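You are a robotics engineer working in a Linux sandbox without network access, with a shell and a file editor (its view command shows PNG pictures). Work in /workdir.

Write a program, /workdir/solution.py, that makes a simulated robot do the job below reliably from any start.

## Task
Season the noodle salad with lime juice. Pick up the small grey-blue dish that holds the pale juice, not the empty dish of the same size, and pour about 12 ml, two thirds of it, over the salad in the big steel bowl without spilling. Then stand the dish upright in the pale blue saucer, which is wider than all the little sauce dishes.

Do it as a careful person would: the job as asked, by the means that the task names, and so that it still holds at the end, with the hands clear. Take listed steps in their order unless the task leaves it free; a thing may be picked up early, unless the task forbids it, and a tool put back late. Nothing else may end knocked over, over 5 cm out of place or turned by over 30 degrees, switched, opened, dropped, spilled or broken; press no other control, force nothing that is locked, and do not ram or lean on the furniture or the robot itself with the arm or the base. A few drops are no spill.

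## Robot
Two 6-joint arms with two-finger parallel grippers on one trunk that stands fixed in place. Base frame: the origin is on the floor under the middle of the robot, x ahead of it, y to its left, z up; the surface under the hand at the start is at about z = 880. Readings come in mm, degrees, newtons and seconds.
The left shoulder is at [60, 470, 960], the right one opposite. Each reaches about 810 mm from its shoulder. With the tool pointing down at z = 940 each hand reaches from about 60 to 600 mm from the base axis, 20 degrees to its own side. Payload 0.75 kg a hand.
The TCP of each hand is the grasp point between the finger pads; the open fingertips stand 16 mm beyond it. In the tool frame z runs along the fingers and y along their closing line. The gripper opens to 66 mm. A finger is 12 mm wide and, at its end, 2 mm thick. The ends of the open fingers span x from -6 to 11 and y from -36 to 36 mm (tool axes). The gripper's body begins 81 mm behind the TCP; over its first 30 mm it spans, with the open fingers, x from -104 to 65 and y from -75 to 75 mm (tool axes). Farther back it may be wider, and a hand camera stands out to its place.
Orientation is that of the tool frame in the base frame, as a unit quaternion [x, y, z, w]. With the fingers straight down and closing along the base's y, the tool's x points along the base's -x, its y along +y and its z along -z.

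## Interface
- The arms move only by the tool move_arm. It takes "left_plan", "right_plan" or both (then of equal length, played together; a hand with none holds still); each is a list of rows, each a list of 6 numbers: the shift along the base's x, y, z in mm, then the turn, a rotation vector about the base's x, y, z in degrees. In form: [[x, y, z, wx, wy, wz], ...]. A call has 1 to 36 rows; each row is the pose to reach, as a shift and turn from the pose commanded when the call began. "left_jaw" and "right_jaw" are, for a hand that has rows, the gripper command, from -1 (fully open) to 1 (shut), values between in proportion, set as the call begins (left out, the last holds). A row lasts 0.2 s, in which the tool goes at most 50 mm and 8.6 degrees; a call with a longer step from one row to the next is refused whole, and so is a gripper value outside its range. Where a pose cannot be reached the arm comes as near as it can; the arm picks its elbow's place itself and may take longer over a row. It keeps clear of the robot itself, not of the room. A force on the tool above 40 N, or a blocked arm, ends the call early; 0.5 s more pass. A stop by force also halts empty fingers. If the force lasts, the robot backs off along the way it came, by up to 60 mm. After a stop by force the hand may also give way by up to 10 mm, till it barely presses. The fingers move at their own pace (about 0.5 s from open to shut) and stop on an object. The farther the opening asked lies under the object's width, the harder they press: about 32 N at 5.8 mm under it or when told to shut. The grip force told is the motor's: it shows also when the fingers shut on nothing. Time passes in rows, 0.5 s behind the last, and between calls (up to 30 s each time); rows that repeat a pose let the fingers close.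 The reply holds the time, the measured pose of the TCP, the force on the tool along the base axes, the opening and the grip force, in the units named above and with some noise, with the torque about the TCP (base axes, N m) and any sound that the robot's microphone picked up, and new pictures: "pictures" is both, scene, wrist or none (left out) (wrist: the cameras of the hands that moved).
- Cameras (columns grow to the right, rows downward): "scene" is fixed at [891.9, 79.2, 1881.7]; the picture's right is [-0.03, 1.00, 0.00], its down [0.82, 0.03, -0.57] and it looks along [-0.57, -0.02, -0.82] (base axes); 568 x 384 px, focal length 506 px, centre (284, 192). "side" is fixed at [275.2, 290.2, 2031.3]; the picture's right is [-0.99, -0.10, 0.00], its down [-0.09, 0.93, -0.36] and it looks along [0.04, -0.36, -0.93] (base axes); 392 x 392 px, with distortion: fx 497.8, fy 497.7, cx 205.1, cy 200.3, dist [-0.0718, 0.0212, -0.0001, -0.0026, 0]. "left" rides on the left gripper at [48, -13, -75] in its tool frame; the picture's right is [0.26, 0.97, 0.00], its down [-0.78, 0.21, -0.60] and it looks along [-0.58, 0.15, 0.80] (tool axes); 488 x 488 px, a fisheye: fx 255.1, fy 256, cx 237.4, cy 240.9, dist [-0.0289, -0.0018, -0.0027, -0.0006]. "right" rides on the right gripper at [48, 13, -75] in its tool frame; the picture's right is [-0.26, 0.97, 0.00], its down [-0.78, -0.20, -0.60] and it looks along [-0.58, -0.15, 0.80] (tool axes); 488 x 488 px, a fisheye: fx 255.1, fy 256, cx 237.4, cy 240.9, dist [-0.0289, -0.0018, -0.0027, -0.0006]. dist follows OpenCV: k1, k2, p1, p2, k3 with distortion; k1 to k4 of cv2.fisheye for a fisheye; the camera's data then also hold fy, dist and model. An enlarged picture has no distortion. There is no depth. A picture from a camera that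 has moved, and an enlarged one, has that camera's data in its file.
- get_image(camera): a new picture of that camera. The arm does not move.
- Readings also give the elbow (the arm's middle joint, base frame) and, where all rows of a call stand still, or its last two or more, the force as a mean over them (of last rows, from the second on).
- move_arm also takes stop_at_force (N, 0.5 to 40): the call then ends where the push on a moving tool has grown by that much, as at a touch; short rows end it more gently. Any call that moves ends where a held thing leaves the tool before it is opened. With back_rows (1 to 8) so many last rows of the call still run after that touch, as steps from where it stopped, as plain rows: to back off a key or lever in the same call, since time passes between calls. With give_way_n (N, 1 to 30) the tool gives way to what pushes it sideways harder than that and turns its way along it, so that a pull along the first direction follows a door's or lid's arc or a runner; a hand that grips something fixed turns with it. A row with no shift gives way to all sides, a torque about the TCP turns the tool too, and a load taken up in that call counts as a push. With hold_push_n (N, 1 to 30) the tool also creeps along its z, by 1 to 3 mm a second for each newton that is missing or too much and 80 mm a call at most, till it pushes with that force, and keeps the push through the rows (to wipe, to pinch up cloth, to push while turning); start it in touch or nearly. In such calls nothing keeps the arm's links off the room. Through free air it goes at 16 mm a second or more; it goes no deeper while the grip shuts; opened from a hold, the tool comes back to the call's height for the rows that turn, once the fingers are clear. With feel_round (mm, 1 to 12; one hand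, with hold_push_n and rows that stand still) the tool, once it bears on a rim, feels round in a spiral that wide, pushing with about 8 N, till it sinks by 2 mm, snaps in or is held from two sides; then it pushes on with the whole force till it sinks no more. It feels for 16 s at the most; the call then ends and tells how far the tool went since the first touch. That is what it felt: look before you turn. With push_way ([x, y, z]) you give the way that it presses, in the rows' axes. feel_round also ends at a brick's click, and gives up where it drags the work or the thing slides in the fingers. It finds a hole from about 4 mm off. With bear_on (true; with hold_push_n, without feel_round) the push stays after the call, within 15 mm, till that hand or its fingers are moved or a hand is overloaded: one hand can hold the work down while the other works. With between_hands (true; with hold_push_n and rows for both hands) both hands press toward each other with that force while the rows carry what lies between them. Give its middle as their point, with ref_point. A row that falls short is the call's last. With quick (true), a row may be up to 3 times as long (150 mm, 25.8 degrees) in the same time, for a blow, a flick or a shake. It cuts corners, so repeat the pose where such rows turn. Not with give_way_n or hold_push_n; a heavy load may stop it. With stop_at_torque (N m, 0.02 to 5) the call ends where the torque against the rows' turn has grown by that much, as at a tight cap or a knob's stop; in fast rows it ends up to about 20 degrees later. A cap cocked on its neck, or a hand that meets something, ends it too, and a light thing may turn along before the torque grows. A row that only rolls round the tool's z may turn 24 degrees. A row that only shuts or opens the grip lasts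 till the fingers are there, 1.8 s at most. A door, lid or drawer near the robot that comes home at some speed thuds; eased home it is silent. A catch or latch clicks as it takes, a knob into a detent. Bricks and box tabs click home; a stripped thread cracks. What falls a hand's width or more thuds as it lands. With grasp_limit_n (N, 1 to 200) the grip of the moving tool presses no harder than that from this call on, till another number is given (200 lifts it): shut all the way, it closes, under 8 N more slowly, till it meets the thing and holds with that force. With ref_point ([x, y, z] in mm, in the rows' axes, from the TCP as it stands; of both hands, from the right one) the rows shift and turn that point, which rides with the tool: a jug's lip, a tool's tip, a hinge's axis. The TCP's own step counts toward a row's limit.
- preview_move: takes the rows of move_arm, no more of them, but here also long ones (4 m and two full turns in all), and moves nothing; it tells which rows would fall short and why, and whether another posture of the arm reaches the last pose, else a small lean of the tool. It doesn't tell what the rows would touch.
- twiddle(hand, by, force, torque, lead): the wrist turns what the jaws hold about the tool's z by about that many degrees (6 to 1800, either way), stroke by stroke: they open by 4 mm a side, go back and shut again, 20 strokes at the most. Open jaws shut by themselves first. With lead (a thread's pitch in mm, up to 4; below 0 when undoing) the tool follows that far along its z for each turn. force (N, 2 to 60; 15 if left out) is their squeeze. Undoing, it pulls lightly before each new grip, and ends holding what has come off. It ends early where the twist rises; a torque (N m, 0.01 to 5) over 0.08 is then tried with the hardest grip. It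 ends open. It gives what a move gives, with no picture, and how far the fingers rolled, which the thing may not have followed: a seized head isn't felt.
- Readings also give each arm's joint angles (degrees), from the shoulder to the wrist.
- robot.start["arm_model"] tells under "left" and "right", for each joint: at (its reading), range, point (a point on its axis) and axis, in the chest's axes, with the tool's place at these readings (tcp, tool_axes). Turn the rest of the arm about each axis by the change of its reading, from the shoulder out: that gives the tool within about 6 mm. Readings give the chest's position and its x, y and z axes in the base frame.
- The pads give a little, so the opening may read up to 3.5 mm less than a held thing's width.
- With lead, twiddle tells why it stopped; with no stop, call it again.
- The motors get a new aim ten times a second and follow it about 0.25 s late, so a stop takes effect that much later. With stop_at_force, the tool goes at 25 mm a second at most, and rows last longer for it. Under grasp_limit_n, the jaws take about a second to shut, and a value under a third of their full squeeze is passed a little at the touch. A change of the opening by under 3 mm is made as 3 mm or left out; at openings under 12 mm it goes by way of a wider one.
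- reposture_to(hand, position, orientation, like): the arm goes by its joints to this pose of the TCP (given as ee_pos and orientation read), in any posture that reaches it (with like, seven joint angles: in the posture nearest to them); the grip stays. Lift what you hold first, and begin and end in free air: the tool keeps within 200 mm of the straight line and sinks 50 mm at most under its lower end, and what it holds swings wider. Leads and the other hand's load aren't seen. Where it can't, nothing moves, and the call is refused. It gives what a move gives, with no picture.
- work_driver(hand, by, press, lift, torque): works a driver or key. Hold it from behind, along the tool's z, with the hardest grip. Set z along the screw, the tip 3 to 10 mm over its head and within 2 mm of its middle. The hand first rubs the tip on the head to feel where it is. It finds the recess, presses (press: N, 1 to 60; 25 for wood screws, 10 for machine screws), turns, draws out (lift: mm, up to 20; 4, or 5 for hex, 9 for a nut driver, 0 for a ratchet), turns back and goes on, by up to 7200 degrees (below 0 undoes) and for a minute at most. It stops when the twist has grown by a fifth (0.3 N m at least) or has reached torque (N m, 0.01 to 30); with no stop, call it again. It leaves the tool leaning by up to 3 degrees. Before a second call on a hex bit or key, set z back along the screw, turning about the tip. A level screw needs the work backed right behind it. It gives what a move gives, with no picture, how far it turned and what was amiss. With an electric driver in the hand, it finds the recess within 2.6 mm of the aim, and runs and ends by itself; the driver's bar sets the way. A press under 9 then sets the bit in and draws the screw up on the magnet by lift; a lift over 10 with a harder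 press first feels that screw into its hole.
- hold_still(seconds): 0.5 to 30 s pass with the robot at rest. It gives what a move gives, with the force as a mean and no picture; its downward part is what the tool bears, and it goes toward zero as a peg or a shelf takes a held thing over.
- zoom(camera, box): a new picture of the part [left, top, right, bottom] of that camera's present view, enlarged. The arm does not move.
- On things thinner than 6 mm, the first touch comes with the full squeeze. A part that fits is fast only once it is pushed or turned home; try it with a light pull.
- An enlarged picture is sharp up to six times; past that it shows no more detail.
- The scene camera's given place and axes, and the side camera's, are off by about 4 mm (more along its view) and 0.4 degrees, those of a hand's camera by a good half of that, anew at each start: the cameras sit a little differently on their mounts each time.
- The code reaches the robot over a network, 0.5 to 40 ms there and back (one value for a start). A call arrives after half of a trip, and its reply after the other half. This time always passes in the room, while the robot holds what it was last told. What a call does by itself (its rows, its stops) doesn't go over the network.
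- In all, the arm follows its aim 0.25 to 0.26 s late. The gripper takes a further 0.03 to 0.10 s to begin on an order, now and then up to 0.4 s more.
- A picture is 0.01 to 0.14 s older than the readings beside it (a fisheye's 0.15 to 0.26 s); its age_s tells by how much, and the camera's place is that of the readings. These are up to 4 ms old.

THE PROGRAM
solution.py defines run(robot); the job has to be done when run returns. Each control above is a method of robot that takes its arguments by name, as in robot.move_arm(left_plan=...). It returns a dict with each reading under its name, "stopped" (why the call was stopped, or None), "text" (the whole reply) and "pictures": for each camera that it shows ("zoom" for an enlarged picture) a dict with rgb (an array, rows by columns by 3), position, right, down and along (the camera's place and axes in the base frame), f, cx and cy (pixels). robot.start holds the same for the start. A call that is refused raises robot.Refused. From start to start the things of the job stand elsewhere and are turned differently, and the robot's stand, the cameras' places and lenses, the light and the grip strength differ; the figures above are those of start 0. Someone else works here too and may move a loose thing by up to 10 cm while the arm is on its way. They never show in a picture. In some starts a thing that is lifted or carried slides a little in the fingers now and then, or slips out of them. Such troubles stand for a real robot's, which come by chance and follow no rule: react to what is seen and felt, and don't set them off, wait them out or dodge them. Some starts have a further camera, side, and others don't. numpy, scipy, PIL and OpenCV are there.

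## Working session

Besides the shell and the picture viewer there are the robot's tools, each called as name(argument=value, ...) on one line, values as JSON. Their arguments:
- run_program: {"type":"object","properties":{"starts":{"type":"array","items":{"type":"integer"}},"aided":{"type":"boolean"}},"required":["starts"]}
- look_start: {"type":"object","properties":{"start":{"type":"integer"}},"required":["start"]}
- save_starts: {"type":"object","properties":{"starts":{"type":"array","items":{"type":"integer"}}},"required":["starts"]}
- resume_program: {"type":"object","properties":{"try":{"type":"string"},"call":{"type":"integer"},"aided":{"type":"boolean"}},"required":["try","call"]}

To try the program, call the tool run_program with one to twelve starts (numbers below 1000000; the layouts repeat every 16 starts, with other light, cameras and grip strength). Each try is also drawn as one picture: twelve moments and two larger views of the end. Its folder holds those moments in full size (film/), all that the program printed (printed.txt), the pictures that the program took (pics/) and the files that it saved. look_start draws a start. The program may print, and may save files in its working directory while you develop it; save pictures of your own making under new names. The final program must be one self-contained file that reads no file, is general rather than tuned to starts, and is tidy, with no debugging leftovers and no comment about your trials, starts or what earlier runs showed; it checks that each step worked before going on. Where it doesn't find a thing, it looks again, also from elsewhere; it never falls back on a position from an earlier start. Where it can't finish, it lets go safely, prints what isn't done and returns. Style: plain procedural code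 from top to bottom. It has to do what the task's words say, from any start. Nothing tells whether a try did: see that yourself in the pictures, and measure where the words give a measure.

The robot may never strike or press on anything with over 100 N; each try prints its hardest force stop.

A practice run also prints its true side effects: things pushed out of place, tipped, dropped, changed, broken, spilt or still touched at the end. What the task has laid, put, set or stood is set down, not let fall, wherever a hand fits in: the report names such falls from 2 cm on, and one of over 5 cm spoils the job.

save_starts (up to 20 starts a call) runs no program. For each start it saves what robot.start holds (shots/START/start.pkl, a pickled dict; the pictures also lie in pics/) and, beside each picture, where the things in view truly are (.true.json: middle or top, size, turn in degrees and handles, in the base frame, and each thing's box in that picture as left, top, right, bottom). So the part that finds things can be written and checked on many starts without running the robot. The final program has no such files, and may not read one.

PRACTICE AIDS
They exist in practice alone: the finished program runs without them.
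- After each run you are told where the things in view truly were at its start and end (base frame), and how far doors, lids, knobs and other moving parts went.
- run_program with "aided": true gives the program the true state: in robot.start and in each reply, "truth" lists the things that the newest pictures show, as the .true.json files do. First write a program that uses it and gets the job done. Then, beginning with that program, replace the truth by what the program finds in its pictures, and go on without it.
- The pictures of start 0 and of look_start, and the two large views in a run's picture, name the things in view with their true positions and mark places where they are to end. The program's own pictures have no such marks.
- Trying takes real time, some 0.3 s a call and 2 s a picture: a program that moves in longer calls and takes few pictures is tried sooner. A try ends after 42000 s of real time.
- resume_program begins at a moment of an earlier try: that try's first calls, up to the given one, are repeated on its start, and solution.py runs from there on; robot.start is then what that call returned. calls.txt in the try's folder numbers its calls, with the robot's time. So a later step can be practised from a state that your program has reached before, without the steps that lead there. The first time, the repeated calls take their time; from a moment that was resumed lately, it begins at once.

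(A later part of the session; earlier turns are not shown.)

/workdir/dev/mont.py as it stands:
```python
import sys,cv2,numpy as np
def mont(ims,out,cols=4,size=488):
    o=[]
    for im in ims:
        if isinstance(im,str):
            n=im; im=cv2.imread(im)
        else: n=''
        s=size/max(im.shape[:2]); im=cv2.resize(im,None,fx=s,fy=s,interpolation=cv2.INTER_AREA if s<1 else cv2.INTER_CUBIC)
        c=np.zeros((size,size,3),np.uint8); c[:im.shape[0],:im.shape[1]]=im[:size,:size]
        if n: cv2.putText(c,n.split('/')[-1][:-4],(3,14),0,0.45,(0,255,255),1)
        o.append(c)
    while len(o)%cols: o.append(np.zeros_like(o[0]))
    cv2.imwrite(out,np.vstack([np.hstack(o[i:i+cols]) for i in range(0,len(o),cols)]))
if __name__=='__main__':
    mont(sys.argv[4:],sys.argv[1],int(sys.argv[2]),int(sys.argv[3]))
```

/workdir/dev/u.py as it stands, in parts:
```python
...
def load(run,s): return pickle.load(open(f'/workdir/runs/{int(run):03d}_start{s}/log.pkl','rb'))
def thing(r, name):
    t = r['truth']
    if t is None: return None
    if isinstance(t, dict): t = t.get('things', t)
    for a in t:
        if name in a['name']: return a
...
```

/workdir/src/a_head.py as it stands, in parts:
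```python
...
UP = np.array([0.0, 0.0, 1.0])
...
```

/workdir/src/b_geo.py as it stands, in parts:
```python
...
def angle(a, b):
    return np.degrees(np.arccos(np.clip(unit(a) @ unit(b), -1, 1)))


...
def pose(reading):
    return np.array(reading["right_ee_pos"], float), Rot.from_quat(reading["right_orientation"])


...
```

```bash
cd /workdir && cat src/e_fit.py src/f_juice.py src/g_find.py
```

```text
# ---------------------------------------------------------------- rims

def tints(cam):
    """Log colour ratios of a picture, and masks of its vivid parts and of what is too dark to use."""
    if "tints" not in cam:
        rgb = cv2.GaussianBlur(cam["rgb"].astype(np.float32), (0, 0), 1.0)
        red, green, blue = np.log(rgb + 6).transpose(2, 0, 1)
        bright = rgb.max(2)
        dark = (bright < 0.36 * np.percentile(bright, 85)).astype(np.uint8)
        dark[:2] = dark[-2:] = dark[:, :2] = dark[:, -2:] = 1
        cam["tints"] = {"blue": blue - red, "green": green - blue, "light": green,
                        "tomato": (red - green > 0.5).astype(np.float32),
                        "leaf": ((green - blue > 0.5) & (green > red)).astype(np.float32),
                        "dark": cv2.dilate(dark, np.ones((5, 5))).astype(np.float32)}
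    return cam["tints"]


def spot(cam, shape, middle, span):
    """Places round middle where a rim of this shape is bluer than the counter, the likeliest first."""
    grain = shape["radius"] / 16
    steps = np.arange(-span - 22 * grain, span + 22 * grain, grain)
    x, y = np.meshgrid(middle[0] + steps, middle[1] + steps, indexing="ij")
    plane = np.dstack([x, y, np.full(x.shape, middle[2])])
    uv = project(cam, plane.reshape(-1, 3)).reshape(*x.shape, 2)
    blue, tomato, leaf, dark = (sample(tints(cam)[name], uv) for name in ("blue", "tomato", "leaf", "dark"))
    plain = np.maximum(dark, tomato) < 0.1
    if not plain.any():
        return []
    blue = np.maximum(blue, np.median(blue[plain]))
    score = np.zeros(x.shape)
    for spoke in spokes(UP)[::3, :2]:
        inner, outer = (tuple(-np.round(spoke * r).astype(int)) for r in (14.5, 19))
        usable = np.maximum(np.roll(dark, inner, (0, 1)), np.roll(dark, outer, (0, 1))) < 0.1
        fall = np.roll(blue, inner, (0, 1)) - np.roll(blue, outer, (0, 1))
        score += np.tanh(fall / 0.1) * usable / 40
    tomato, leaf = cv2.blur(tomato, (19, 19)), cv2.blur(leaf, (19, 19))
    score += np.minimum(8 * np.minimum(tomato, leaf), 0.6) if shape is BOWL else -3 * (tomato + leaf)
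    score[np.maximum(np.abs(x - middle[0]), np.abs(y - middle[1])) > span] = 0
    peaks = (score == maximum_filter(score, 25)) & (score > 0.3)
    return list(plane[peaks][np.argsort(-score[peaks])])


def seek_edges(cam, points, reach, margin, shine):
    """Round a rim, the nearest edges where blue ends or brightness jumps: pixels, normals, px per mm, strength."""
    uv = project(cam, points)
    along = np.roll(uv, -1, 0) - np.roll(uv, 1, 0)
    normal = unit(np.c_[along[:, 1], -along[:, 0]])
    normal *= np.sign(np.sum((uv - uv.mean(0)) * normal))
    side = unit(np.cross(points - cam["position"], np.roll(points, -1, 0) - np.roll(points, 1, 0)))
    scale = np.abs(np.sum((project(cam, points + side) - uv) * normal, 1)) + 1e-6
    step = max(reach / 24, 0.25 / np.median(scale))
    offsets = np.arange(-32, 33) * step
    grid = uv[:, None] + ((offsets + margin) * scale[:, None])[..., None] * normal[:, None]
    blue, green, light = (7.5 * gaussian_filter(sample(tints(cam)[name], grid), (0.7, 3), (0, 1), mode=("wrap", "nearest"))
                          for name in ("blue", "green", "light"))
    edge = np.maximum(-blue, 0) + shine * (np.maximum(-light, 0.5 * light) + 4 * np.maximum(-green, 0))
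    edge[sample(tints(cam)["dark"], grid) > 0.1] = 0
    best = np.clip((np.minimum(edge, 0.2 + 0.02 * edge) * np.exp(-0.5 * (offsets / reach) ** 2)).argmax(1), 1, 63)
    rows = np.arange(len(points))
    before, peak, after = edge[rows, best - 1], edge[rows, best], edge[rows, best + 1]
    fine = np.clip(0.5 * (before - after) / np.minimum(before - 2 * peak + after, -1e-9), -1, 1)
    found = uv + ((offsets[best] + fine * step) * scale)[:, None] * normal
    return found, normal, scale, np.where((before > 0) & (after > 0), peak, 0)


def misses(cam, points, edges):
    found, normal, scale, _ = edges
    return np.sum((project(cam, points) - found) * normal, 1) / scale


def fit_rim(cam, shape, centre, axis, reaches, prior=None, shine=0.0):
    """Fit a vessel's rim to a picture: centre, axis, and the share of the rim in view that agrees."""
    (u, v), ring = across(axis), spokes(axis)

    def rim(x):
        n = unit(axis + np.radians(x[3]) * u + np.radians(x[4]) * v)
        return x[:3] + shape["radius"] * unit(ring - np.outer(ring @ n, n)), n

    def costs(x):
        points, n = rim(x)
        known = prior(x[:3], n) if prior else np.r_[0.3 * x[3:], 0.02 * (x[:3] - centre)]
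        return np.r_[np.sqrt(trust) * misses(cam, points, edges) / spread, known]

    x = np.r_[centre, 0.0, 0.0]
    for reach in reaches:
        points, n = rim(x)
        edges = seek_edges(cam, points, reach, shape["lip"], shine)
        sight = cam["position"] - points
        clear = np.sum(sight * ring, 1) < np.tan(np.radians(shape["flare"])) * (sight @ n)
        seen = sample(tints(cam)["dark"], project(cam, points)) < 0.1
        weight = np.clip(edges[3] / 0.06, 0, 1) * np.where(clear, 1, 0.15) * seen
        spread = max(reach / 6, 0.15)
        for slack in (3, 1, 1):
            trust = weight / (1 + (misses(cam, rim(x)[0], edges) / (slack * spread)) ** 2)
            x = least_squares(costs, x, max_nfev=4).x
    points, n = rim(x)
    agree = (np.abs(misses(cam, points, edges)) < 2.5 * spread) & (edges[3] > 0.02)
    return x[:3], n, np.sum(agree & clear & seen) / max(np.sum(clear & seen), 45)


# ---------------------------------------------------------------- juice

def dish_inside(centre, axis):
    """An even grid of points on the dish's inner face, and the area each covers seen along the axis."""
    grain = 0.35
    x, y = np.meshgrid(*[np.arange(-31, 31, grain)] * 2)
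    within = np.hypot(x, y) < INSIDE_RADIUS[-1]
    x, y = x[within], y[within]
    u, v = across(axis)
    depth = np.interp(np.hypot(x, y), INSIDE_RADIUS, INSIDE_DEPTH)
    return centre + np.outer(x, u) + np.outer(y, v) - np.outer(depth, axis), grain ** 2


def volume_under(surface, centre, axis, up):
    points, area = dish_inside(centre, axis)
    return np.maximum(surface - points @ up, 0).sum() * area / (axis @ up) / 1000


def measure_juice(cam, centre, axis, up):
    """The volume under the juice's edge on the dish's inner face, and how clearly that edge shows."""
    points = dish_inside(centre, axis)[0]
    sight = cam["position"] - points
    at_rim = points + sight * (((centre - points) @ axis) / (sight @ axis))[:, None]
    uv = project(cam, points)
    seen = (np.linalg.norm(at_rim - centre, axis=1) < INSIDE_RADIUS[-1] - 1) & (sample(tints(cam)["dark"], uv) < 0.1)
    if seen.sum() < 2000:
        return 0.0, 0.0
    heights, green = points[seen] @ up, sample(tints(cam)["green"], uv[seen])
    marks = np.arange(*np.percentile(heights, [2, 98]), 0.1)
    near = np.exp(-0.5 * ((heights - marks[:, None]) / 0.9) ** 2)
    below, above = near * (heights < marks[:, None]), near * (heights >= marks[:, None])
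    step = below @ green / (below.sum(1) + 10) - above @ green / (above.sum(1) + 10)
    surface = marks[step.argmax()]
    return volume_under(surface, centre, axis, up), step.max()


def tilt_for(volume):
    """The tilt at which the dish keeps this much juice."""
    tilts = np.arange(50, 14, -2)
    kept = [volume_under(MENISCUS - INSIDE_RADIUS[-1] * np.sin(np.radians(tilt)), np.zeros(3), turn([0, 1, 0], tilt).apply(UP), UP)
            for tilt in tilts]
    return np.interp(volume, kept, tilts)


# ---------------------------------------------------------------- finding things

def mask_held(arm, cam):
    """Mark the held dish in a wrist picture as a part not to be used."""
    if arm["dish"]:
        (centre, axis), (p, R) = arm["dish"], hand(arm)
        outline = np.r_[centre + 35 * spokes(axis), centre - DISH["height"] * axis + 25 * spokes(axis)]
        hull = cv2.convexHull(project(cam, p + R.apply(outline)).round().astype(np.int32))
        cv2.fillConvexPoly(tints(cam)["dark"], hull, 1.0)
    return cam


def level_by(arm, centre, axis):
    """Turn the hand's frame about the tool so that a standing vessel is upright, and return its centre."""
    righting = Rot.align_vectors([UP], [axis])[0]
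    p = hand(arm)[0]
    arm["skew"] = righting * arm["skew"]
    return p + righting.apply(centre - p)


def plausible(fit, guess, least):
    centre, axis, share = fit
    keep("note", f"  coarse {centre.round(1)} tilt {angle(axis, UP):.1f} q {share:.2f}")  #D
    return share > least and angle(axis, UP) < 12 and abs(centre[2] - guess[2]) < 32


def locate_bowl(arm, guess):
    """The middle of the bowl's rim near guess, by the wrist camera, or None."""
    cam, fits = mask_held(arm, look(arm, tag="loc")), []
    for shift in sorted(([x, y, 0] for x in range(-105, 106, 35) for y in range(-105, 106, 35)), key=np.linalg.norm):
        fit = fit_rim(cam, BOWL, guess + shift, UP, (20, 14, 10, 6, 3, 2))
        fits += [fit] if plausible(fit, guess, 0.5) else []
        if fits and fits[-1][2] > 0.65:
            break
    return level_by(arm, *max(fits, key=lambda fit: fit[2])[:2]) if fits else None


def locate(arm, shape, guess):
    """The middle of a standing vessel's rim near guess, by the wrist camera, or None. A dish must hold juice."""
    if shape is BOWL:
        return locate_bowl(arm, guess)
    cam = mask_held(arm, look(arm, tag="loc"))
    for start in spot(cam, shape, guess, 130)[:3] + [guess]:
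        fit = fit_rim(cam, shape, start, UP, (12, 8, 5, 3, 2))
        near = close_up(arm, cam, fit[0], 1.3 * shape["radius"], "loc_z") if plausible(fit, guess, 0.6) else None
        if near is None:
            continue
        centre, axis, share = fit_rim(mask_held(arm, near), shape, *fit[:2], (3, 1.5, 0.8))
        keep("note", f"  fine {centre.round(1)} tilt {angle(axis, UP):.1f} q {share:.2f}")  #D
        if shape is DISH:
            arm["juice"], contrast = measure_juice(near, centre, axis, axis)
            keep("note", f"  juice {arm['juice']:.1f} {contrast:.3f}")  #D
        if share > 0.5 and (shape is not DISH or contrast > 0.018):
            return level_by(arm, centre, axis)
    return None


def sightings(arm, cams, shape):
    """Likely places of a vessel within the arm's range, the best of each picture first."""
    middle = np.array([450, -100, COUNTER + shape["height"]])
    ranked = [(rank, place) for cam in cams for rank, place in enumerate(
        c for c in spot(cam, shape, middle, 420) if np.linalg.norm(c - arm["shoulder"]) < 700 + shape["radius"])]
    return [place for rank, place in sorted(ranked, key=lambda pair: pair[0]) if rank < 2]


def seek(arm, shape, name, view):
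    """Find a vessel: go to view(place, attempt) for each likely place till the wrist camera confirms it."""
    cams, tried = arm["overview"], []
    places = [arm["last seen"][name]] if name in arm["last seen"] else sightings(arm, cams, shape)[:1]
    for lookout in [None] + LOOKOUTS:
        if lookout:
            cams = [look(arm, cam["name"]) for cam in cams]
            places = sightings(arm, cams, shape) + [np.r_[lookout, COUNTER + shape["height"]]]
        for place in places:
            attempt = sum(np.linalg.norm(place - other) < 60 for other in tried)
            tried.append(place)
            spot_pose = view(place, attempt) if attempt < 2 else None
            if spot_pose and reachable(arm, *spot_pose):
                travel(arm, *spot_pose)
                found = locate(arm, shape, place)
                if found is not None:
                    arm["last seen"][name] = found
                    return found
    raise Trouble(f"the {name} was not found")
```

```bash
cd /workdir && cat src/h_job.py
```

```text
# ---------------------------------------------------------------- holding the dish

def pinch_pose(centre, side, back=0.0):
    """The tool pose with the fingers astride the dish's wall on one side, drawn back along them."""
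    lean = np.radians(WALL_LEAN)
    z, y = -np.cos(lean) * UP - np.sin(lean) * side, np.sin(lean) * UP - np.cos(lean) * side
    R = Rot.from_matrix(np.c_[np.cross(y, z), y, z])
    return centre + (DISH["radius"] - 0.4) * side + R.apply([-FINGER_X, 1.5, PINCH_DEPTH - TIP[2] - back]), R


def carry_pose(arm, centre, side):
    """The tool pose that holds the dish upright with its rim's middle at centre, pinched on that side."""
    held, axis = arm["dish"]
    R = frame(UP, side) * frame(axis, TO_WALL).inv()
    return centre - R.apply(held), R


def held_centre(arm):
    p, R = hand(arm)
    return p + R.apply(arm["dish"][0])


def pinched_wall(centre, axis):
    """The point of the rim between the fingers, in tool axes."""
    return centre + DISH["radius"] * level(TO_WALL, axis)


def pinch_prior(centre, axis):
    """How far a place of the dish in the hand is from one that the shut fingers allow."""
    x, y, z = pinched_wall(centre, axis)
    return np.array([(x - FINGER_X) / 0.5, (y + 1.5) / 0.2, (z - 1.5) / 8, axis[0] / 0.015, (axis[1] - HELD_AXIS[1]) / 0.005])


def feel_hold(arm):
    """Notice by the fingers' opening if the dish has left them."""
    if arm["dish"] and (arm["now"]["right_grip_width"] < 1 or "left the tool" in str(arm["now"]["stopped"])):
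        arm["dish"] = None
        raise Setback("the dish slipped out of the fingers")


def check_hold(arm, tag="held"):
    """Measure how the dish sits in the fingers; return the wrist picture, a close-up in tool axes, and the fit's share."""
    feel_hold(arm)
    cam = look(arm, tag=tag)
    near = in_tool(arm, close_up(arm, cam, held_centre(arm), 44, tag + "_z"))
    centre, axis = arm["dish"]
    fits = [fit_rim(near, DISH, centre + [0, 0, slide], axis, (5, 3, 1.5, 0.8), pinch_prior, 0.4) for slide in (0, 6, 12)]
    centre, axis, share = max(fits, key=lambda fit: fit[2])
    keep("note", f"  {tag} C {centre.round(1)} n {axis.round(3)} q {share:.2f} depth {TIP[2] - pinched_wall(centre, axis)[2]:.1f} w {arm['now']['right_grip_width']}")  #D
    if share > 0.45:
        arm["dish"] = centre, axis
    return cam, near, share


def insist_on_hold(arm):
    """Ask for a fresh grip, while there are some to spare, if the dish has slid towards the fingertips."""
    check_hold(arm, "insist")
    if TIP[2] - pinched_wall(*arm["dish"])[2] < SAFE_DEPTH and arm["spare grips"] > 2:
        raise Setback("the dish slid in the fingers")


def travel(arm, p, R, **options):
    """A move through free air, gentle enough for the juice."""
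    done = move(arm, p, R, **{"speed": 100 if arm["dish"] else 200, "spin": 22 if arm["dish"] else 35, **options})
    feel_hold(arm)
    if not done:
        raise Setback(f"the arm was stopped: {arm['now']['stopped']}")


def lower_dish(arm, centre, side):
    """Lower the dish its last few millimetres till its rim's middle is at centre."""
    for gap in (6, 3, 0, -2):
        sag = arm["sag"]
        travel(arm, *carry_pose(arm, centre + gap * UP, side), speed=12)
        keep("note", f"  down {gap} at {(held_centre(arm) - centre).round(1)}")  #D
        if (held_centre(arm) - centre)[2] < 1.2:
            break
    arm["sag"] = sag


def let_go(arm):
    """Open the fingers a little and draw them straight out."""
    set_jaws(arm, 13, 6, grasp_limit_n=5)
    arm["dish"] = None
    p, R = hand(arm)
    move(arm, p + R.apply([0, 0, -25]), R, speed=25)
    move(arm, p + R.apply([0, 0, -80]), R, speed=80, right_jaw=1 - 22 / 33)


def rise(arm):
    """Go straight up till the hand, and the dish if it is held, are clear of everything on the counter."""
    if arm["dish"]:
        centre, side = held_centre(arm), level(hand(arm)[1].apply(level(TO_WALL, arm["dish"][1])))
        if centre[2] < COUNTER + 140:
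            travel(arm, *carry_pose(arm, np.r_[centre[:2], COUNTER + 155], side), speed=50)
    else:
        p, R = hand(arm)
        if p[2] < COUNTER + 140:
            move(arm, np.r_[p[:2], COUNTER + 155], R, speed=80)


def free_hand(arm):
    """Stand the dish back where it was picked up if it is still held, and take the hand clear."""
    if arm["dish"]:
        centre, side, skew = arm["home"]
        if np.linalg.norm((held_centre(arm) - centre)[:2]) > 30:
            rise(arm)
            arm["skew"] = skew
            travel(arm, *carry_pose(arm, centre + 125 * UP, side))
            check_hold(arm, "back")
        for gap in (35, 14):
            if held_centre(arm)[2] > centre[2] + gap:
                travel(arm, *carry_pose(arm, centre + gap * UP, side), speed=2 * gap)
                check_hold(arm, "back")
        lower_dish(arm, centre, side)
        let_go(arm)
    else:
        set_jaws(arm, 22, grasp_limit_n=5)
    rise(arm)


# ---------------------------------------------------------------- picking up

def find_bowl(arm):
    """Roughly where the bowl stands, by the fixed cameras or else from the wrist."""
    places = sightings(arm, arm["overview"], BOWL)
    return places[0] if places else seek(arm, BOWL, "salad bowl", lambda place, attempt: (place + 170 * UP, DOWN))


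def calibrate_camera(arm, bowl):
    """Hold the open fingers over bare counter beside the bowl and calibrate the wrist camera by them."""
    for shift in ([20, -235], [-40, -250], [-30, -190], [60, -280]):
        travel(arm, np.r_[bowl[:2] + shift, COUNTER + 190], DOWN, right_jaw=-1)
        if calibrate(arm, look(arm, tag="cal")):
            return


def pinch_side(arm, dish, bowl):
    """The side of the dish to pinch: away from the bowl, as nearly as the arm can."""
    sides = [turn(UP, swing).apply(level(dish - bowl)) for swing in (0, -30, 30, -60, 60)]
    return next((side for side in sides if all(reachable(arm, *pinch_pose(dish, side, back)) for back in (0, 150))), sides[0])


def reach_dish(arm, dish, side):
    """Bring the open fingers astride the wall, measuring on the way; return where the dish stands."""
    for back, leeway in ((70, 30), (28, 10)):
        travel(arm, *pinch_pose(dish, side, back), speed=80)
        seen = locate(arm, DISH, dish)
        if seen is None or np.linalg.norm(seen - dish) > leeway:
            raise Setback("the dish is no longer where it was seen")
        dish = seen
    settle(arm, *pinch_pose(dish, side, 18), 1.5, speed=25)
    travel(arm, *pinch_pose(dish, side), speed=15)
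    near = close_up(arm, look(arm, tag="open"), dish, 44, "open_z")
    seen, _, share = fit_rim(near, DISH, dish, UP, (5, 3, 1.5, 0.8), lambda c, n: np.r_[n[:2] / 0.01, (c - dish) / 10])
    keep("note", f"  open {(seen - dish).round(1)} q {share:.2f} wall {pinched_wall(hand(arm)[1].inv().apply(seen - hand(arm)[0]), HELD_AXIS).round(1)}")  #D
    if share < 0.5 or np.linalg.norm(seen - dish) > 5:
        travel(arm, *pinch_pose(dish, side, 30), speed=25)
        raise Setback("the fingers are not astride the dish's wall")
    return seen


def pick_up(arm, bowl):
    def view(place, attempt):
        return pinch_pose(place, turn(UP, -35 * attempt).apply(pinch_side(arm, place, bowl)), 150)

    set_jaws(arm, 22, 1)
    dish = seek(arm, DISH, "dish of lime juice", view)
    side = pinch_side(arm, dish, bowl)
    dish = reach_dish(arm, dish, side)
    arm["full"], arm["home"] = arm["full"] or arm["juice"], (dish, side, arm["skew"])
    for force in GRIP:
        set_jaws(arm, 0, 8 if force == GRIP[0] else 3, grasp_limit_n=force)
    arm["dish"] = np.array([FINGER_X, -1.5, TIP[2] - PINCH_DEPTH]) - DISH["radius"] * level(TO_WALL, HELD_AXIS), HELD_AXIS
    if check_hold(arm, "shut")[2] < 0.45 or arm["now"]["right_grip_width"] > 5:
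        let_go(arm)
        raise Setback("the fingers did not shut on the dish's wall")
    for height, speed in ((15, 15), (125, 60)):
        travel(arm, *carry_pose(arm, dish + height * UP, side), speed=speed)
        insist_on_hold(arm)


# ---------------------------------------------------------------- pouring

def pour_pose(arm, bowl, short, tilt, lift=0.0):
    """The tool pose that tips the dish low over the salad, short of the bowl's middle, and its lip in tool axes."""
    side = level(arm["shoulder"] - bowl)
    way = np.cross(UP, side)
    foot = DISH["height"] * np.cos(np.radians(tilt)) - 10 * np.sin(np.radians(tilt))
    lip = bowl + short * side - 10 * way + (foot - POUR_DEPTH + lift) * UP
    p, R = carry_pose(arm, lip - DISH["radius"] * way, side)
    tipping = turn(np.cross(UP, way), tilt)
    return lip + tipping.apply(p - lip), tipping * R, R.inv().apply(lip - p)


def shortfall(arm, bowl, stages):
    """How far short of the bowl's middle the dish must stay for the arm to reach these tilts and lifts."""
    return next((short for short in range(30, 200, 10)
                 if all(reachable(arm, *pour_pose(arm, bowl, short, *stage)[:2]) for stage in stages)), 200)


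def over_bowl(arm, bowl, attempt=0):
    return pour_pose(arm, bowl, max(shortfall(arm, bowl, [(0, 70)]), 70) + 35 * attempt, 0, 70)[:2]


def tip_dish(arm, bowl, short, tilt, lift, spin, hold):
    """Move the dish about its lip; return the bowl's new place, or None if it is not made out, and the dish's tilt."""
    p, R, lip = pour_pose(arm, bowl, short, tilt, lift)
    travel(arm, p, R, speed=40, spin=spin, point=lip, hold=hold)
    cam = mask_held(arm, check_hold(arm, "tip")[0])
    centre, axis, share = fit_rim(cam, BOWL, bowl, UP, (10, 6, 3, 2, 1.2) if lift else (6, 3, 2, 1.2))
    keep("note", f"  bowl {centre.round(1)} tilt {angle(axis, UP):.1f} q {share:.2f}")  #D
    seen = level_by(arm, centre, axis) if share > 0.3 and angle(axis, UP) < 5.5 and np.linalg.norm(centre - bowl) < 18 else None
    keep("note", f"  POUR asked {tilt:.1f} tilt {angle(hand(arm)[1].apply(arm['dish'][1]), UP):.1f}")  #D
    return seen, angle(hand(arm)[1].apply(arm["dish"][1]), UP)


def enter_bowl(arm):
    """Bring the upright dish down into the bowl; return the bowl's place and how far short of its middle the dish is."""
    for _ in range(3):
        bowl = seek(arm, BOWL, "salad bowl", lambda place, attempt: over_bowl(arm, place, attempt))
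        insist_on_hold(arm)
        short = shortfall(arm, bowl, [(0, 25), (13, 0), (38, 0)])
        bowl = tip_dish(arm, bowl, short, 0, 25, 6, 3)[0]
        if bowl is not None:
            return bowl, short
        rise(arm)
    raise Trouble("the bowl's rim could not be made out for the pour")


def tip_up_to(arm, bowl, short, top):
    """Tip the dish to an angle in ever smaller steps, then right it and lift it out."""
    asked = 12
    for _ in range(9):
        seen, tilt = tip_dish(arm, bowl, short, asked, 5 * (asked < 15), 6 if asked < 15 else 3.5, 3 if asked < 20 else 10)
        bowl = bowl if seen is None else seen
        if tilt > top - 1.2:
            break
        asked = min(tilt + np.clip(0.55 * (top - tilt), 3, 7), top)
    tip_dish(arm, bowl, short, 0, 20, 12, 2)
    travel(arm, *over_bowl(arm, bowl), speed=60)
    return bowl


def juice_left(arm, bowl):
    """The juice in the upright dish over the bowl, as the median of three looks."""
    locate(arm, BOWL, bowl)
    volumes = []
    for _ in range(3):
        arm["now"] = arm["robot"].hold_still(seconds=0.5)
        volumes.append(measure_juice(check_hold(arm, "left")[1], *arm["dish"], hand(arm)[1].inv().apply(UP))[0])
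    keep("note", f"  LEFT {np.round(volumes, 1)} of {arm['full']:.1f} at {angle(hand(arm)[1].apply(arm['dish'][1]), UP):.1f}")  #D
    return np.median(volumes)


def pour(arm):
    """Tip the dish to where it keeps a good third, measure what is left, and pour on if that is too much."""
    top = tilt_for(KEEP * arm["full"])
    for more in (0, 2, 4):
        bowl = tip_up_to(arm, *enter_bowl(arm), top + more)
        if juice_left(arm, bowl) < KEEP_AT_MOST * arm["full"]:
            break
    else:
        print("Not done: less than two thirds of the juice seem to be poured.")
    arm["poured"] = True


# ---------------------------------------------------------------- standing the dish in the saucer

def refit_saucer(arm, saucer):
    """The saucer's place in a close-up from where the hand now is, or None."""
    near = close_up(arm, check_hold(arm, "down")[0] if arm["dish"] else look(arm, tag="free"), saucer, 62, "saucer_z")
    centre, _, share = fit_rim(mask_held(arm, near), SAUCER, saucer, UP, (5, 3, 1.5, 0.8),
                               lambda c, n: np.r_[n[:2] / 0.01, (c - saucer) / [10, 10, 2]])
    keep("note", f"  refit {(centre - saucer).round(1)} q {share:.2f}")  #D
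    return centre if share > 0.5 and np.linalg.norm(centre - saucer) < 9 else None


def reach_saucer(arm):
    """Bring the dish just over the saucer, measuring on the way; return the saucer's place, or None if it is not there."""
    def over(place, height, aside):
        side = level(arm["shoulder"] - place)
        return carry_pose(arm, place + height * UP + aside * np.cross(UP, side), side)

    saucer = seek(arm, SAUCER, "saucer", lambda place, attempt: over(place, 135, 60 + 30 * attempt))
    check_hold(arm, "presaucer")
    travel(arm, *over(saucer, 65, 40), speed=70)
    check_hold(arm, "presaucer")
    saucer = locate(arm, SAUCER, saucer)
    for gap in (28, 14):
        if saucer is not None:
            travel(arm, *over(saucer, REST + gap, 0), speed=1.2 * gap)
            saucer = refit_saucer(arm, saucer)
    return saucer


def stands_in(arm, saucer):
    """Whether the dish is seen upright in the saucer."""
    near = close_up(arm, look(arm, tag="free"), saucer, 62, "free_z")
    saucer, up, _ = fit_rim(near, SAUCER, saucer, UP, (8, 5, 3, 1.5, 0.8))
    centre, axis, share = fit_rim(near, DISH, saucer + REST * up, up, (5, 3, 1.5, 0.8), shine=0.4)
    keep("note", f"  END {(centre - saucer).round(1)} tilt {angle(axis, up):.1f} q {share:.2f} juice {np.round(measure_juice(near, centre, axis, up), 3).tolist()} of {arm['full']:.1f}")  #D
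    return share > 0.45 and angle(axis, up) < 10 and np.linalg.norm(centre - saucer - REST * up) < 10


def stand_in_saucer(arm):
    for _ in range(3):
        saucer = reach_saucer(arm)
        if saucer is not None:
            break
        rise(arm)
    else:
        raise Trouble("the saucer could not be made out under the dish")
    side = level(arm["shoulder"] - saucer)
    lower_dish(arm, saucer + REST * UP - 1.5 * side, side)
    let_go(arm)
    arm["last seen"]["dish of lime juice"] = saucer + REST * UP
    stands = stands_in(arm, saucer)
    rise(arm)
    if not (stands | stands_in(arm, saucer)):
        raise Setback("the dish is not seen upright in the saucer")


# ---------------------------------------------------------------- the job

def recover(arm):
    """Free the hand, whatever comes in between."""
    for _ in range(2):
        try:
            return free_hand(arm)
        except (Trouble, arm["robot"].Refused):
            continue


def job(robot, arm):
    pictures = robot.start["pictures"]
    arm["overview"] = [placed(arm, pictures[name], name) for name in ("scene", "side") if name in pictures]
    bowl = find_bowl(arm)
    calibrate_camera(arm, bowl)
    for arm["spare grips"] in range(GRIPS - 1, -1, -1):
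        try:
            pick_up(arm, bowl)
            if not arm["poured"]:
                pour(arm)
            stand_in_saucer(arm)
            close_up(arm, arm["overview"][-1], bowl, 220, "end_bowl")  #D
            return
        except Setback as why:
            keep("note", f"  ! {why}")  #D
            if not arm["spare grips"]:
                raise
            recover(arm)


def run(robot):
    keep("start", robot.start)  #D
    arm = new_arm(robot)
    try:
        job(robot, arm)
    except (Trouble, robot.Refused) as why:
        recover(arm)
        print(f"Not done: {'' if arm['poured'] else 'pouring the juice and '}standing the dish in the saucer, as {why}.")
    finally:  #D
        pickle.dump(LOG, open('log.pkl', 'wb'))  #D
```

```bash
cd /workdir/dev && cat s.py && cat u.py && cat y4.py && python3 u.py 015 29 | cut -c1-190 | head -150
```

```text
from u import *
import re,os
def summary(run,s):
    L=load(run,s); notes=[c for t,c in L if t=='note']
    pr=open(f'/workdir/runs/{int(run):03d}_start{s}/printed.txt').read().strip()
    print(f'== {run}/{s}',pr[-200:])
    dep=[(n.split()[0][:2],re.search(r'depth (\S+)',n)[1],re.search(r' q (\S+)',n)[1]) for n in notes if ' depth ' in n]
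    out=[];last=None
    for a,b,c in dep:
        if a!=last or abs(float(b)-lb)>1.8 or float(c)<.5: out.append(f'{a if a!=last else ""}{float(b):.0f}'+(f'(q{c})' if float(c)<.5 else '')); lb=float(b)
        last=a
    print('  depth',' '.join(out))
    tr=[thing(c,'lime')['tilt'] if thing(c,'lime') else '?' for t,c in L if t=='tip' and c.get('truth')]
    po=[re.findall(r'-?[\d.]+',n) for n in notes if 'POUR' in n]
    bq=[float(re.search(r' q (\S+)',n)[1]) for n in notes if n.startswith('  bowl')]
    if po: print('  tilt',' '.join(f'{float(p[1]):.0f}{"/%s"%tr[i] if tr else ""}' for i,p in enumerate(po)),'| minq',min(bq),'| locs',sum(t=='loc' for t,c in L))
    print('  ',' | '.join(re.sub(r'\s+',' ',n.strip()) for n in notes if n.startswith(('  END','  !','  LEFT'))))
    if '-v' in sys.argv: print('  ',' | '.join(re.sub(r'\s+',' ',n.strip()) for n in notes if n.startswith(('  open','  refit','  down ','calib')) and 'depth' not in n))
if __name__=='__main__':
    run=sys.argv[1]
    for s in [a for a in sys.argv[2:] if a!='-v'] or sorted(int(d.split('start')[1]) for d in glob.glob(f'/workdir/runs/{int(run):03d}_start*')): summary(run,s)
import sys,pickle,glob; sys.path.insert(0,'/workdir/dev')
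from mont import mont
import numpy as np
for f in sorted(glob.glob('/workdir/src/[a-y]_*.py')): exec(open(f).read())
np.set_printoptions(suppress=True,linewidth=200,precision=2)
def load(run,s): return pickle.load(open(f'/workdir/runs/{int(run):03d}_start{s}/log.pkl','rb'))
def thing(r, name):
    t = r['truth']
    if t is None: return None
    if isinstance(t, dict): t = t.get('things', t)
    for a in t:
        if name in a['name']: return a
def tool(c): return in_tool({'now':c['state'],'skew':c.get('skew',Rot.identity())},c)
def bgr(c): return np.ascontiguousarray(c['rgb'][...,::-1])
def lab(im,t):
    im=im.copy(); cv2.putText(im,t,(4,22),0,.8,(255,0,255),2); return im
if __name__=='__main__':
    for t,c in load(sys.argv[1],sys.argv[2]):
        if t=='note': print(c)
        elif isinstance(c,dict) and c.get('name')=='right' and not t.endswith('_z') and c.get('truth'):
            d=thing(c,'lime')
            if d: print('     truth',t,d['centre'],d['tilt'],d['foot_top_z'])
from u import *
run=sys.argv[1]; o=[]
for s in sys.argv[2:] or sorted(int(d.split('start')[1]) for d in glob.glob(f'/workdir/runs/{int(run):03d}_start*')):
    L=load(run,s); Z=[c for t,c in L if t=='free_z'] or [c for t,c in L if t.endswith('_z')]
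    o.append(lab(bgr(Z[-1]),str(s)))
mont(o,'m.png',6,280)
t 2.4 move [ 375.4 -129.9 1070. ] err [-1.  -3.1 -5.7 -0.3  0.7  0.1] F [-12.7, -12.5, -7.6] w 66.0 
     truth cal [432.0, -116.0, 893.0] 0 [880.0, 907.0]
calibrate [ 0.8  0.5 -6.2] 0.99 0.98 0.2
t 3.6 jaws 22 {} w 22.3 f 0.0 p [374.7, -132.8, 1064.4] 
t 6.0 move [ 450.2 -209.5 1042.3] err [ 2.2  0.9  1.3  0.5  0.4 -0.3] F [2.1, 2.0, 4.5] w 22.3 
     truth loc [432.0, -116.0, 893.0] 0 [880.0, 907.0]
  coarse [ 432.  -128.7  934.8] tilt 8.0 q 0.65
  fine [ 433.4 -132.6  939.3] tilt 8.4 q 0.59
  juice 24.1 0.025
t 8.6 move [ 436.5 -180.8 1010.9] err [-1.4 -0.7 -5.  -0.7  0.3  0.2] F [10.2, 5.1, -0.1] w 22.3 
     truth loc [432.0, -116.0, 893.0] 0 [880.0, 907.0]
  coarse [ 437.6 -111.4  930. ] tilt 8.8 q 0.69
  fine [ 438.4 -111.   929.4] tilt 8.3 q 0.57
  juice 25.0 0.020
t 10.9 move [ 423.5 -152.   956.4] err [-1.2 -1.6 -2.3 -0.4  0.2  0.1] F [15.4, 10.1, 1.2] w 22.3 
     truth loc [432.0, -116.0, 893.0] 0 [880.0, 907.0]
  coarse [ 430.3 -112.2  910. ] tilt 7.7 q 0.96
  fine [ 430.7 -112.2  910.4] tilt 8.5 q 0.96
  juice 21.8 0.049
  ! the dish is no longer where it was seen
t 12.2 jaws 22 {'grasp_limit_n': 5} w 22.3 f 0.1 p [422.1, -153.6, 954.1] 
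t 14.9 move [ 422.1 -153.6 1035. ] err [-0.3  1.4  3.1  0.   0.1  0.1] F [-0.2, -0.4, -8.3] w 22.3 
t 15.6 jaws 22 {} w 22.3 f 0.0 p [421.8, -152.3, 1038.4] 
t 18.2 move [ 479.3 -207.8 1083.4] err [ 0.8 -0.6 -1.   0.4  0.6 -0. ] F [-22.5, -6.9, -11.1] w 22.3 
     truth loc [432.0, -116.0, 893.0] 0 [880.0, 907.0]
  coarse [ 441.2 -137.1  951.9] tilt 13.1 q 0.60
  coarse [ 522.2 -193.3  983.4] tilt 2.5 q 1.00
  coarse [ 442.1 -139.8  958.8] tilt 14.8 q 0.65
t 21.4 move [ 394.  -209.8 1042.3] err [-0.3 -0.5  3.3 -0.3 -0.9  0.3] F [13.0, 5.4, 4.8] w 22.3 
     truth loc [432.0, -116.0, 893.0] 0 [880.0, 907.0]
  coarse [ 432.1 -119.   911.2] tilt 5.2 q 0.87
  fine [ 433.7 -117.4  907.9] tilt 0.5 q 0.82
  juice 21.3 0.053
t 24.8 move [ 455. -174.  971.] err [-0.9  0.4 -3.   0.6  0.7 -0.3] F [-14.6, -6.0, -3.6] w 22.3 
     truth loc [432.0, -116.0, 893.0] 0 [880.0, 907.0]
  coarse [ 434.7 -118.2  909.2] tilt 0.2 q 0.97
  fine [ 435.1 -117.2  908.6] tilt 0.5 q 0.97
  juice 21.1 0.051
t 26.8 move [ 451.2 -156.5  934.1] err [-2.  -0.6  1.1  0.3  0.1  0. ] F [3.0, 0.1, 5.8] w 22.3 
     truth loc [432.0, -116.0, 893.0] 0 [880.0, 907.0]
  coarse [ 434.9 -118.   908.2] tilt 0.6 q 0.97
  fine [ 435.2 -117.4  907.8] tilt 0.1 q 0.97
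  juice 21.1 0.047
t 28.7 move [ 449.9 -152.1  924.8] err [ 0.1 -0.2 -1.  -0.4 -0.3  0.3] F [-13.5, -7.8, -0.4] w 22.3 
t 31.7 move [ 447.4 -144.9  908.5] err [-0.2  0.6 -0.2  0.   0.1  0.1] F [3.7, -0.5, 4.7] w 22.3 
     truth open [432.0, -116.0, 893.0] 0 [880.0, 907.0]
  open [-0.2  0.2 -0.1] q 0.97 wall [ 2.6 -1.9 -0.9]
t 35.0 jaws 0 {'grasp_limit_n': 3} w 3.9 f 4.7 p [447.0, -143.9, 906.9] 
t 36.2 jaws 0 {'grasp_limit_n': 7} w 3.9 f 5.0 p [447.1, -143.9, 906.9] 
t 37.3 jaws 0 {'grasp_limit_n': 15} w 3.5 f 14.3 p [447.1, -143.8, 906.9] 
t 38.4 jaws 0 {'grasp_limit_n': 200} w 3.2 f 31.2 p [447.0, -143.6, 906.9] 
     truth shut [432.0, -116.0, 893.0] 0 [880.0, 907.0]
  shut C [ 2.8 26.9 11.5] n [ 0.006  0.435 -0.9  ] q 0.93 depth 18.4 w 3.2
t 41.1 move [ 447.2 -143.7  921.4] err [ 0.4 -0.5 -5.2 -0.3  0.3 -0.2] F [6.8, 4.4, -7.6] w 3.0 
     truth insist [432.0, -116.0, 902.0] 1 [888.0, 916.0]
  insist C [ 2.4 26.9 13.1] n [ 0.003  0.439 -0.898] q 0.96 depth 16.9 w 3.0
t 45.3 move [ 447.1 -144.5 1032.7] err [ 0.7 -1.7 -0.6 -0.3  0.3  0. ] F [0.2, 0.6, -9.2] w 3.0 
     truth insist [433.0, -116.0, 1015.0] 0 [1002.0, 1029.0]
  insist C [ 2.2 26.9 15.7] n [ 0.008  0.443 -0.897] q 0.90 depth 14.4 w 3.0
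t 50.7 move [ 274.1   33.2 1046.8] err [-3.5  2.8  5.3  0.4 -1.   0.1] F [-5.2, -16.2, -7.7] w 3.0 
     truth loc [281.0, 69.0, 1040.0] 2 [1025.0, 1056.0]
  coarse [363.  113.3 970.7] tilt 1.3 q 0.77
     truth insist [281.0, 69.0, 1040.0] 2 [1025.0, 1056.0]
  insist C [ 2.7 26.9 16.1] n [ 0.006  0.44  -0.898] q 0.81 depth 13.9 w 3.0
t 55.2 move [299.6  78.5 997.9] err [-1.3 -0.6  2.1  0.3 -0.4 -0.2] F [-8.9, -20.0, -5.6] w 3.0 
     truth tip [308.0, 111.0, 987.0] 1 [973.0, 1002.0]
  tip C [ 2.8 27.2 15.5] n [ 0.004  0.445 -0.895] q 0.85 depth 14.7 w 3.0
  bowl [362.7 115.8 972.7] tilt 0.3 q 0.75
  POUR asked 0.0 tilt 0.4
t 60.0 move [301.   79.  981.9] err [ 1.2  1.2  0.4  0.2 -0.2 -0. ] F [-0.4, -0.4, 3.3] w 3.0 
     truth tip [309.0, 114.0, 969.0] 11 [947.0, 991.0]
  tip C [ 2.5 26.9 15.8] n [ 0.006  0.436 -0.9  ] q 0.57 depth 14.1 w 3.0
  bowl [363.8 115.9 974.6] tilt 0.8 q 0.51
  POUR asked 12.0 tilt 11.2
t 64.7 move [302.9  78.6 981. ] err [ 0.7  0.7  1.8  0.3 -0.1 -0.3] F [-5.2, -6.5, 0.6] w 3.0 
     truth tip [309.0, 113.0, 969.0] 18 [942.0, 995.0]
  tip C [ 2.8 27.  16. ] n [-0.001  0.438 -0.899] q 0.74 depth 13.9 w 3.0
  bowl [370.3 113.1 979.6] tilt 2.4 q 0.45
  POUR asked 18.2 tilt 17.1
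t 70.9 move [310.3  75.6 989.3] err [-0.7 -1.3 -0.7  0.  -0.2  0.3] F [-11.4, -16.2, -3.4] w 3.0 
     truth tip [314.0, 108.0, 973.0] 25 [943.0, 1004.0]
  tip C [ 2.5 27.  16.1] n [ 0.001  0.436 -0.9  ] q 0.80 depth 13.8 w 3.0
  bowl [368.1 116.2 981.7] tilt 1.0 q 0.49
  POUR asked 24.1 tilt 24.5
t 76.0 move [309.2  77.7 987.7] err [ 1.4 -0.4 -1.8  0.1  0.1  0.1] F [-1.1, -1.4, 3.3] w 3.0 
     truth tip [313.0, 112.0, 972.0] 30 [938.0, 1005.0]
  tip C [ 2.8 27.1 15.6] n [ 0.013  0.436 -0.9  ] q 0.80 depth 14.2 w 3.0
  bowl [363.7 118.1 979.7] tilt 1.6 q 0.55
  POUR asked 29.5 tilt 30.0
t 80.4 move [306.2  78.8 984.6] err [ 0.2  0.6 -1.9 -0.3  0.  -0.1] F [10.6, 16.0, 1.2] w 3.0 
     truth tip [308.0, 114.0, 969.0] 33 [934.0, 1004.0]
  tip C [ 3.  27.1 15.5] n [ 0.012  0.44  -0.898] q 0.75 depth 14.5 w 3.0
  bowl [370.3 113.7 980. ] tilt 1.8 q 0.51
  POUR asked 33.0 tilt 31.2
t 84.3 move [312.7  75.1 988.2] err [ 0.2  0.7  4.5  0.3 -0.1  0.2] F [-0.2, 1.3, -4.3] w 3.0 
     truth tip [315.0, 111.0, 979.0] 36 [943.0, 1016.0]
  tip C [ 2.8 27.4 15.3] n [ 0.007  0.439 -0.898] q 0.84 depth 14.7 w 3.0
  bowl [365.1 118.  980.4] tilt 1.8 q 0.53
  POUR asked 33.6 tilt 35.5
t 90.2 move [302.   81.5 999.2] err [-1.3 -0.4 -3.1 -0.3  0.4 -0.1] F [-5.0, -12.0, -3.9] w 3.0 
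     truth tip [310.0, 114.0, 983.0] 1 [969.0, 996.0]
  tip C [ 2.6 27.  15.6] n [ 0.01   0.444 -0.896] q 0.83 depth 14.5 w 3.0
  bowl [363.3 115.8 974. ] tilt 0.5 q 0.59
  POUR asked 0.0 tilt 0.8
t 93.2 move [ 283.5   46.2 1049.5] err [ 0.3  0.6 -2.9 -0.5  0.3 -0.1] F [9.2, 20.1, 4.1] w 2.8 
     truth loc [294.0, 79.0, 1033.0] 0 [1020.0, 1047.0]
  coarse [362.3 116.  972.8] tilt 0.4 q 0.78
     truth left [294.0, 79.0, 1033.0] 0 [1020.0, 1047.0]
  left C [ 2.9 27.1 15.9] n [ 0.     0.438 -0.899] q 0.87 depth 14.0 w 2.8
     truth left [293.0, 79.0, 1034.0] 0 [1020.0, 1047.0]
  left C [ 3.  27.2 16. ] n [ 0.001  0.438 -0.899] q 0.87 depth 14.0 w 2.8
     truth left [293.0, 79.0, 1034.0] 0 [1020.0, 1047.0]
  left C [ 2.9 27.1 15.9] n [ 0.002  0.438 -0.899] q 0.90 depth 14.0 w 2.8
  LEFT [6.5 6.  5.9] of 21.1 at 0.8
t 104.6 move [ 549.1 -245.2 1037.4] err [ 0.2 -1.1  5.9  0.7 -0.6  0.5] F [-16.2, -6.9, -7.4] w 2.3 
     truth loc [576.0, -222.0, 1022.0] 1 [1008.0, 1036.0]
  coarse [ 554.5 -169.2  905.5] tilt 3.3 q 1.00
  fine [ 555.4 -169.3  903.5] tilt 2.9 q 0.97
     truth presaucer [576.0, -222.0, 1022.0] 1 [1008.0, 1036.0]
  presaucer C [ 4. 27. 25.] n [-0.03   0.442 -0.897] q 0.83 depth 5.0 w 2.3
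t 107.5 move [ 546.8 -231.6  975.4] err [-0.9 -1.  -0.5 -0.2  0.1  0. ] F [3.3, 0.9, 5.7] w 2.3 
     truth presaucer [573.0, -208.0, 954.0] 1 [940.0, 969.0]
  presaucer C [ 3.3 27.  25.1] n [-0.039  0.435 -0.899] q 0.92 depth 4.7 w 2.3
     truth loc [573.0, -208.0, 954.0] 1 [940.0, 969.0]
  coarse [ 555.6 -175.2  898.9] tilt 0.2 q 1.00
  fine [ 556.1 -175.5  898.5] tilt 0.3 q 0.95
t 111.3 move [ 526.9 -195.1  947.5] err [ 0.1  0.5 -0.7 -0.2 -0.2 -0.6] F [0.1, -1.8, 4.7] w 1.8 
     truth down [556.0, -169.0, 922.0] 1 [908.0, 936.0]
  down C [ 4.  26.7 29. ] n [-0.044  0.448 -0.893] q 0.81 depth 1.3 w 1.8
  refit [-0.7  0.2  0.3] q 0.98
t 113.5 move [ 525. -196.  937.] err [ 0.5  0.4  0.2  0.   0.1 -0.1] F [13.1, 7.9, 1.3] w 1.8 
     truth down [555.0, -169.0, 913.0] 1 [899.0, 927.0]
  down C [ 4.1 26.7 29.5] n [-0.036  0.444 -0.895] q 0.85 depth 0.7 w 1.8
  refit [ 0.4  0.  -0.1] q 0.92
t 116.0 move [ 526.6 -195.6  929.4] err [-1.3 -0.2 -0.1  0.1 -0.2  0.4] F [2.3, 1.8, 4.8] w 1.8 
  down 6 at [-1.4  0.   6. ]
t 117.5 move [ 526.6 -195.6  926.4] err [ 1.2 -1.1 -0.6 -0.4 -0.2 -0.2] F [-13.9, -8.2, -1.3] w 1.8 
  down 3 at [ 1.3 -1.3  2.4]
t 119.0 move [ 526.6 -195.6  923.4] err [-0.   0.4 -0.   0.1  0.2 -0.1] F [0.3, 1.1, 4.2] w 1.8 
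  down 0 at [-0.   0.3 -0.1]
t 121.6 jaws 13 {'grasp_limit_n': 5} w 12.9 f 0.0 p [526.8, -195.7, 923.2] 
t 124.3 move [ 516.8 -200.5  945.6] err [-0.2 -0.1 -2.1  0.1  0.5 -0. ] F [13.7, 6.3, -1.6] w 12.9 
t 126.5 move [ 494.8 -211.   994.9] err [-0.2  0.9  2.2 -0.3  0.3  0.2] F [10.5, 5.8, -3.7] w 21.9 
     truth free [558.0, -168.0, 898.0] 2 [883.0, 913.0]
  END [3.3 2.2 9.4] tilt 2.3 q 0.72 juice [0.011, 0.119] of 21.1
t 128.4 move [ 494.6 -210.1 1035. ] err [-0.4 -0.3  0.6 -0.2  0.1 -0. ] F [-0.2, -0.5, -8.8] w 21.9 
     truth free [558.0, -168.0, 898.0] 2 [883.0, 913.0]
  END [3.3 2.2 8.9] tilt 2.0 q 0.82 juice [0.002, 0.094] of 21.1
```

```bash
cd /workdir/dev && python3 s.py 015 | sed 's/| END.*| END/| END/' | cut -c1-260; cat ../runs/015_start29/calls.txt | head -5; ls ../runs/015_start29
```

```text
== 015/17 Not done: pouring the juice and standing the dish in the saucer, as a pose is out of the arm's reach.
  depth 
   
== 015/20 
  depth sh19 in19 ti19 le19 pr19 do20
  tilt 0/0 12/12 18/19 26/26 30/30 33/33 1/1 | minq 0.55 | locs 7
   LEFT [7.7 7.7 7.8] of 21.3 at 1.0 | END [ 2. -0.8 9.3] tilt 1.7 q 0.67 juice [7.001, 0.039] of 21.3
== 015/21 
  depth sh19 in18 ti18 le17 pr17 do16
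  tilt 1/0 12/13 19/20 26/27 30/31 33/34 4/5 | minq 0.41 | locs 7
   LEFT [8.2 7.6 8.3] of 21.3 at 2.0 | END [0.6 0.6 9. ] tilt 2.0 q 0.78 juice [7.41, 0.036] of 21.3
== 015/23 
  depth sh17 in17 ti18 le18 pr17 do18
  tilt 1/1 11/11 18/18 26/26 31/30 33/33 3/3 | minq 0.46 | locs 7
   LEFT [8.1 7.9 8.1] of 20.9 at 0.9 | END [2.1 1. 9.2] tilt 1.9 q 0.99 juice [7.119, 0.036] of 20.9
== 015/24 
  depth sh20 in20 ti21 le20 in20 ti21 le20 pr20 do20
  tilt 1/1 11/11 18/17 26/24 29/28 33/31 0/1 1/1 11/10 18/17 26/24 31/29 33/33 36/35 1/1 | minq 0.35 | locs 9
   LEFT [11.1 11. 10.8] of 21.3 at 0.8 | LEFT [7.7 7.7 7.7] of 21.3 at 0.1 | END [ 0.8 -0.5 9.2] tilt 2.0 q 0.81 juice [6.55, 0.034] of 21.3
== 015/25 
  depth sh16 in17 15 ti16 le15 pr12 do12
  tilt 1/0 12/12 18/18 24/25 30/31 33/33 2/1 | minq 0.44 | locs 7
   LEFT [7.9 7.9 7.7] of 21.3 at 0.9 | END [1.8 1.5 9. ] tilt 2.1 q 0.82 juice [7.377, 0.035] of 21.3
== 015/26 
  depth sh16 in16 ti18 le17 pr17 do17
  tilt 1/1 12/12 19/19 26/26 30/30 33/33 0/0 | minq 0.46 | locs 7
   LEFT [8.2 8.2 8.2] of 21.3 at 0.7 | END [0.2 1.7 8.7] tilt 2.3 q 0.93 juice [7.778, 0.036] of 21.3
== 015/29 
  depth sh18 in17 14 ti15 le14 pr5 do1
  tilt 0/1 11/11 17/18 24/25 30/30 31/33 36/36 1/1 | minq 0.45 | locs 11
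   ! the dish is no longer where it was seen | LEFT [6.5 6. 5.9] of 21.1 at 0.8 | END [3.3 2.2 8.9] tilt 2.0 q 0.82 juice [0.002, 0.094] of 21.1
== 015/30 
  depth sh16 in15 ti17 le16 pr16 do15
  tilt 1/1 11/12 18/18 26/26 29/30 32/33 2/2 | minq 0.41 | locs 7
   LEFT [8.6 8.6 8.5] of 21.3 at 1.0 | END [0.6 1.7 9.3] tilt 1.7 q 0.79 juice [7.201, 0.038] of 21.3
== 015/31 
  depth sh14 in14 ti15 le15 pr14 do15
  tilt 0/1 12/12 19/19 26/26 31/30 34/33 2/2 | minq 0.43 | locs 7
   LEFT [8.6 8.6 8.6] of 21.1 at 0.4 | END [2.3 1.8 9.1] tilt 2.0 q 0.93 juice [7.928, 0.034] of 21.1
== 015/35 Not done: standing the dish in the saucer, as the dish of lime juice was not found.
  depth sh18 in18 13 ti13 le14 pr2 do2
  tilt 1/0 12/12 19/19 26/26 30/30 33/32 0/1 | minq 0.46 | locs 14
   LEFT [9. 9.5 9.4] of 21.3 at 0.8 | ! the dish slipped out of the fingers
== 015/44 
  depth sh18 in17 ti18 le17 pr17 do18
  tilt 1/1 11/12 18/19 25/26 30/30 33/34 1/1 | minq 0.41 | locs 7
   LEFT [7.1 7.1 7.2] of 21.3 at 1.0 | END [1.4 1.7 9.1] tilt 1.9 q 0.72 juice [6.927, 0.038] of 21.3
1 2.4 s move_arm
2 2.4 s get_image
3 3.6 s move_arm
4 6.0 s move_arm
5 6.0 s get_image
calls.txt
film
film.png
log.pkl
pics
printed.txt
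solution.py
```

```bash
cd /workdir/dev && cat > t1.py <<'EOF'
from u import *
import re
rows=[]
for run in ('013','015'):
  for d in sorted(glob.glob(f'/workdir/runs/{run}_start*')):
    s=int(d.split('start')[1]); L=load(run,s)
    T=[(i,c) for i,(t,c) in enumerate(L) if t=='tip' and c.get('truth')]
    out=[];sk0=None;prevs=[]
    for k,(i,c) in enumerate(T):
        notes=[n for t,n in L[i:i+8] if t=='note']
        po=[n for n in notes if 'POUR' in n][0]; asked,meas=map(float,re.findall(r'-?[\d.]+',po))
        nxt=next(cc for t,cc in L[i+4:] if isinstance(cc,dict) and 'skew' in cc)
        R=pose(c['state'])[1]; ax=nxt['dish'][1] if nxt['dish'] else c['dish'][1]
        tr=thing(c,'lime')
        if tr is None: continue
        if asked==0: sk0=nxt['skew']; continue
        f=lambda sk: angle((sk*R).apply(ax),UP)
        rows.append((asked,tr['tilt'],meas,f(sk0),f(c['skew'])))
        out.append(f"{tr['tilt']}:{meas-tr['tilt']:+.1f},{f(sk0)-tr['tilt']:+.1f}")
    print(run,s,' '.join(out))
r=np.array(rows); m=r[:,0]>27
for name,v in (('fit',r[:,2]),('first',r[:,3]),('prev',r[:,4]),('avg fit/prev',(r[:,2]+r[:,4])/2),('avg fit/first',(r[:,2]+r[:,3])/2)):
    e=(v-r[:,1])[m]; print(name,e.mean().round(2),e.std().round(2),np.abs(e).max().round(1))
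EOF
python3 t1.py
```

```text
Traceback (most recent call last):
  File "/workdir/dev/t1.py", line 11, in <module>
    po=[n for n in notes if 'POUR' in n][0]; asked,meas=map(float,re.findall(r'-?[\d.]+',po))
                                             ^^^^^^^^^^
ValueError: too many values to unpack (expected 2)
```

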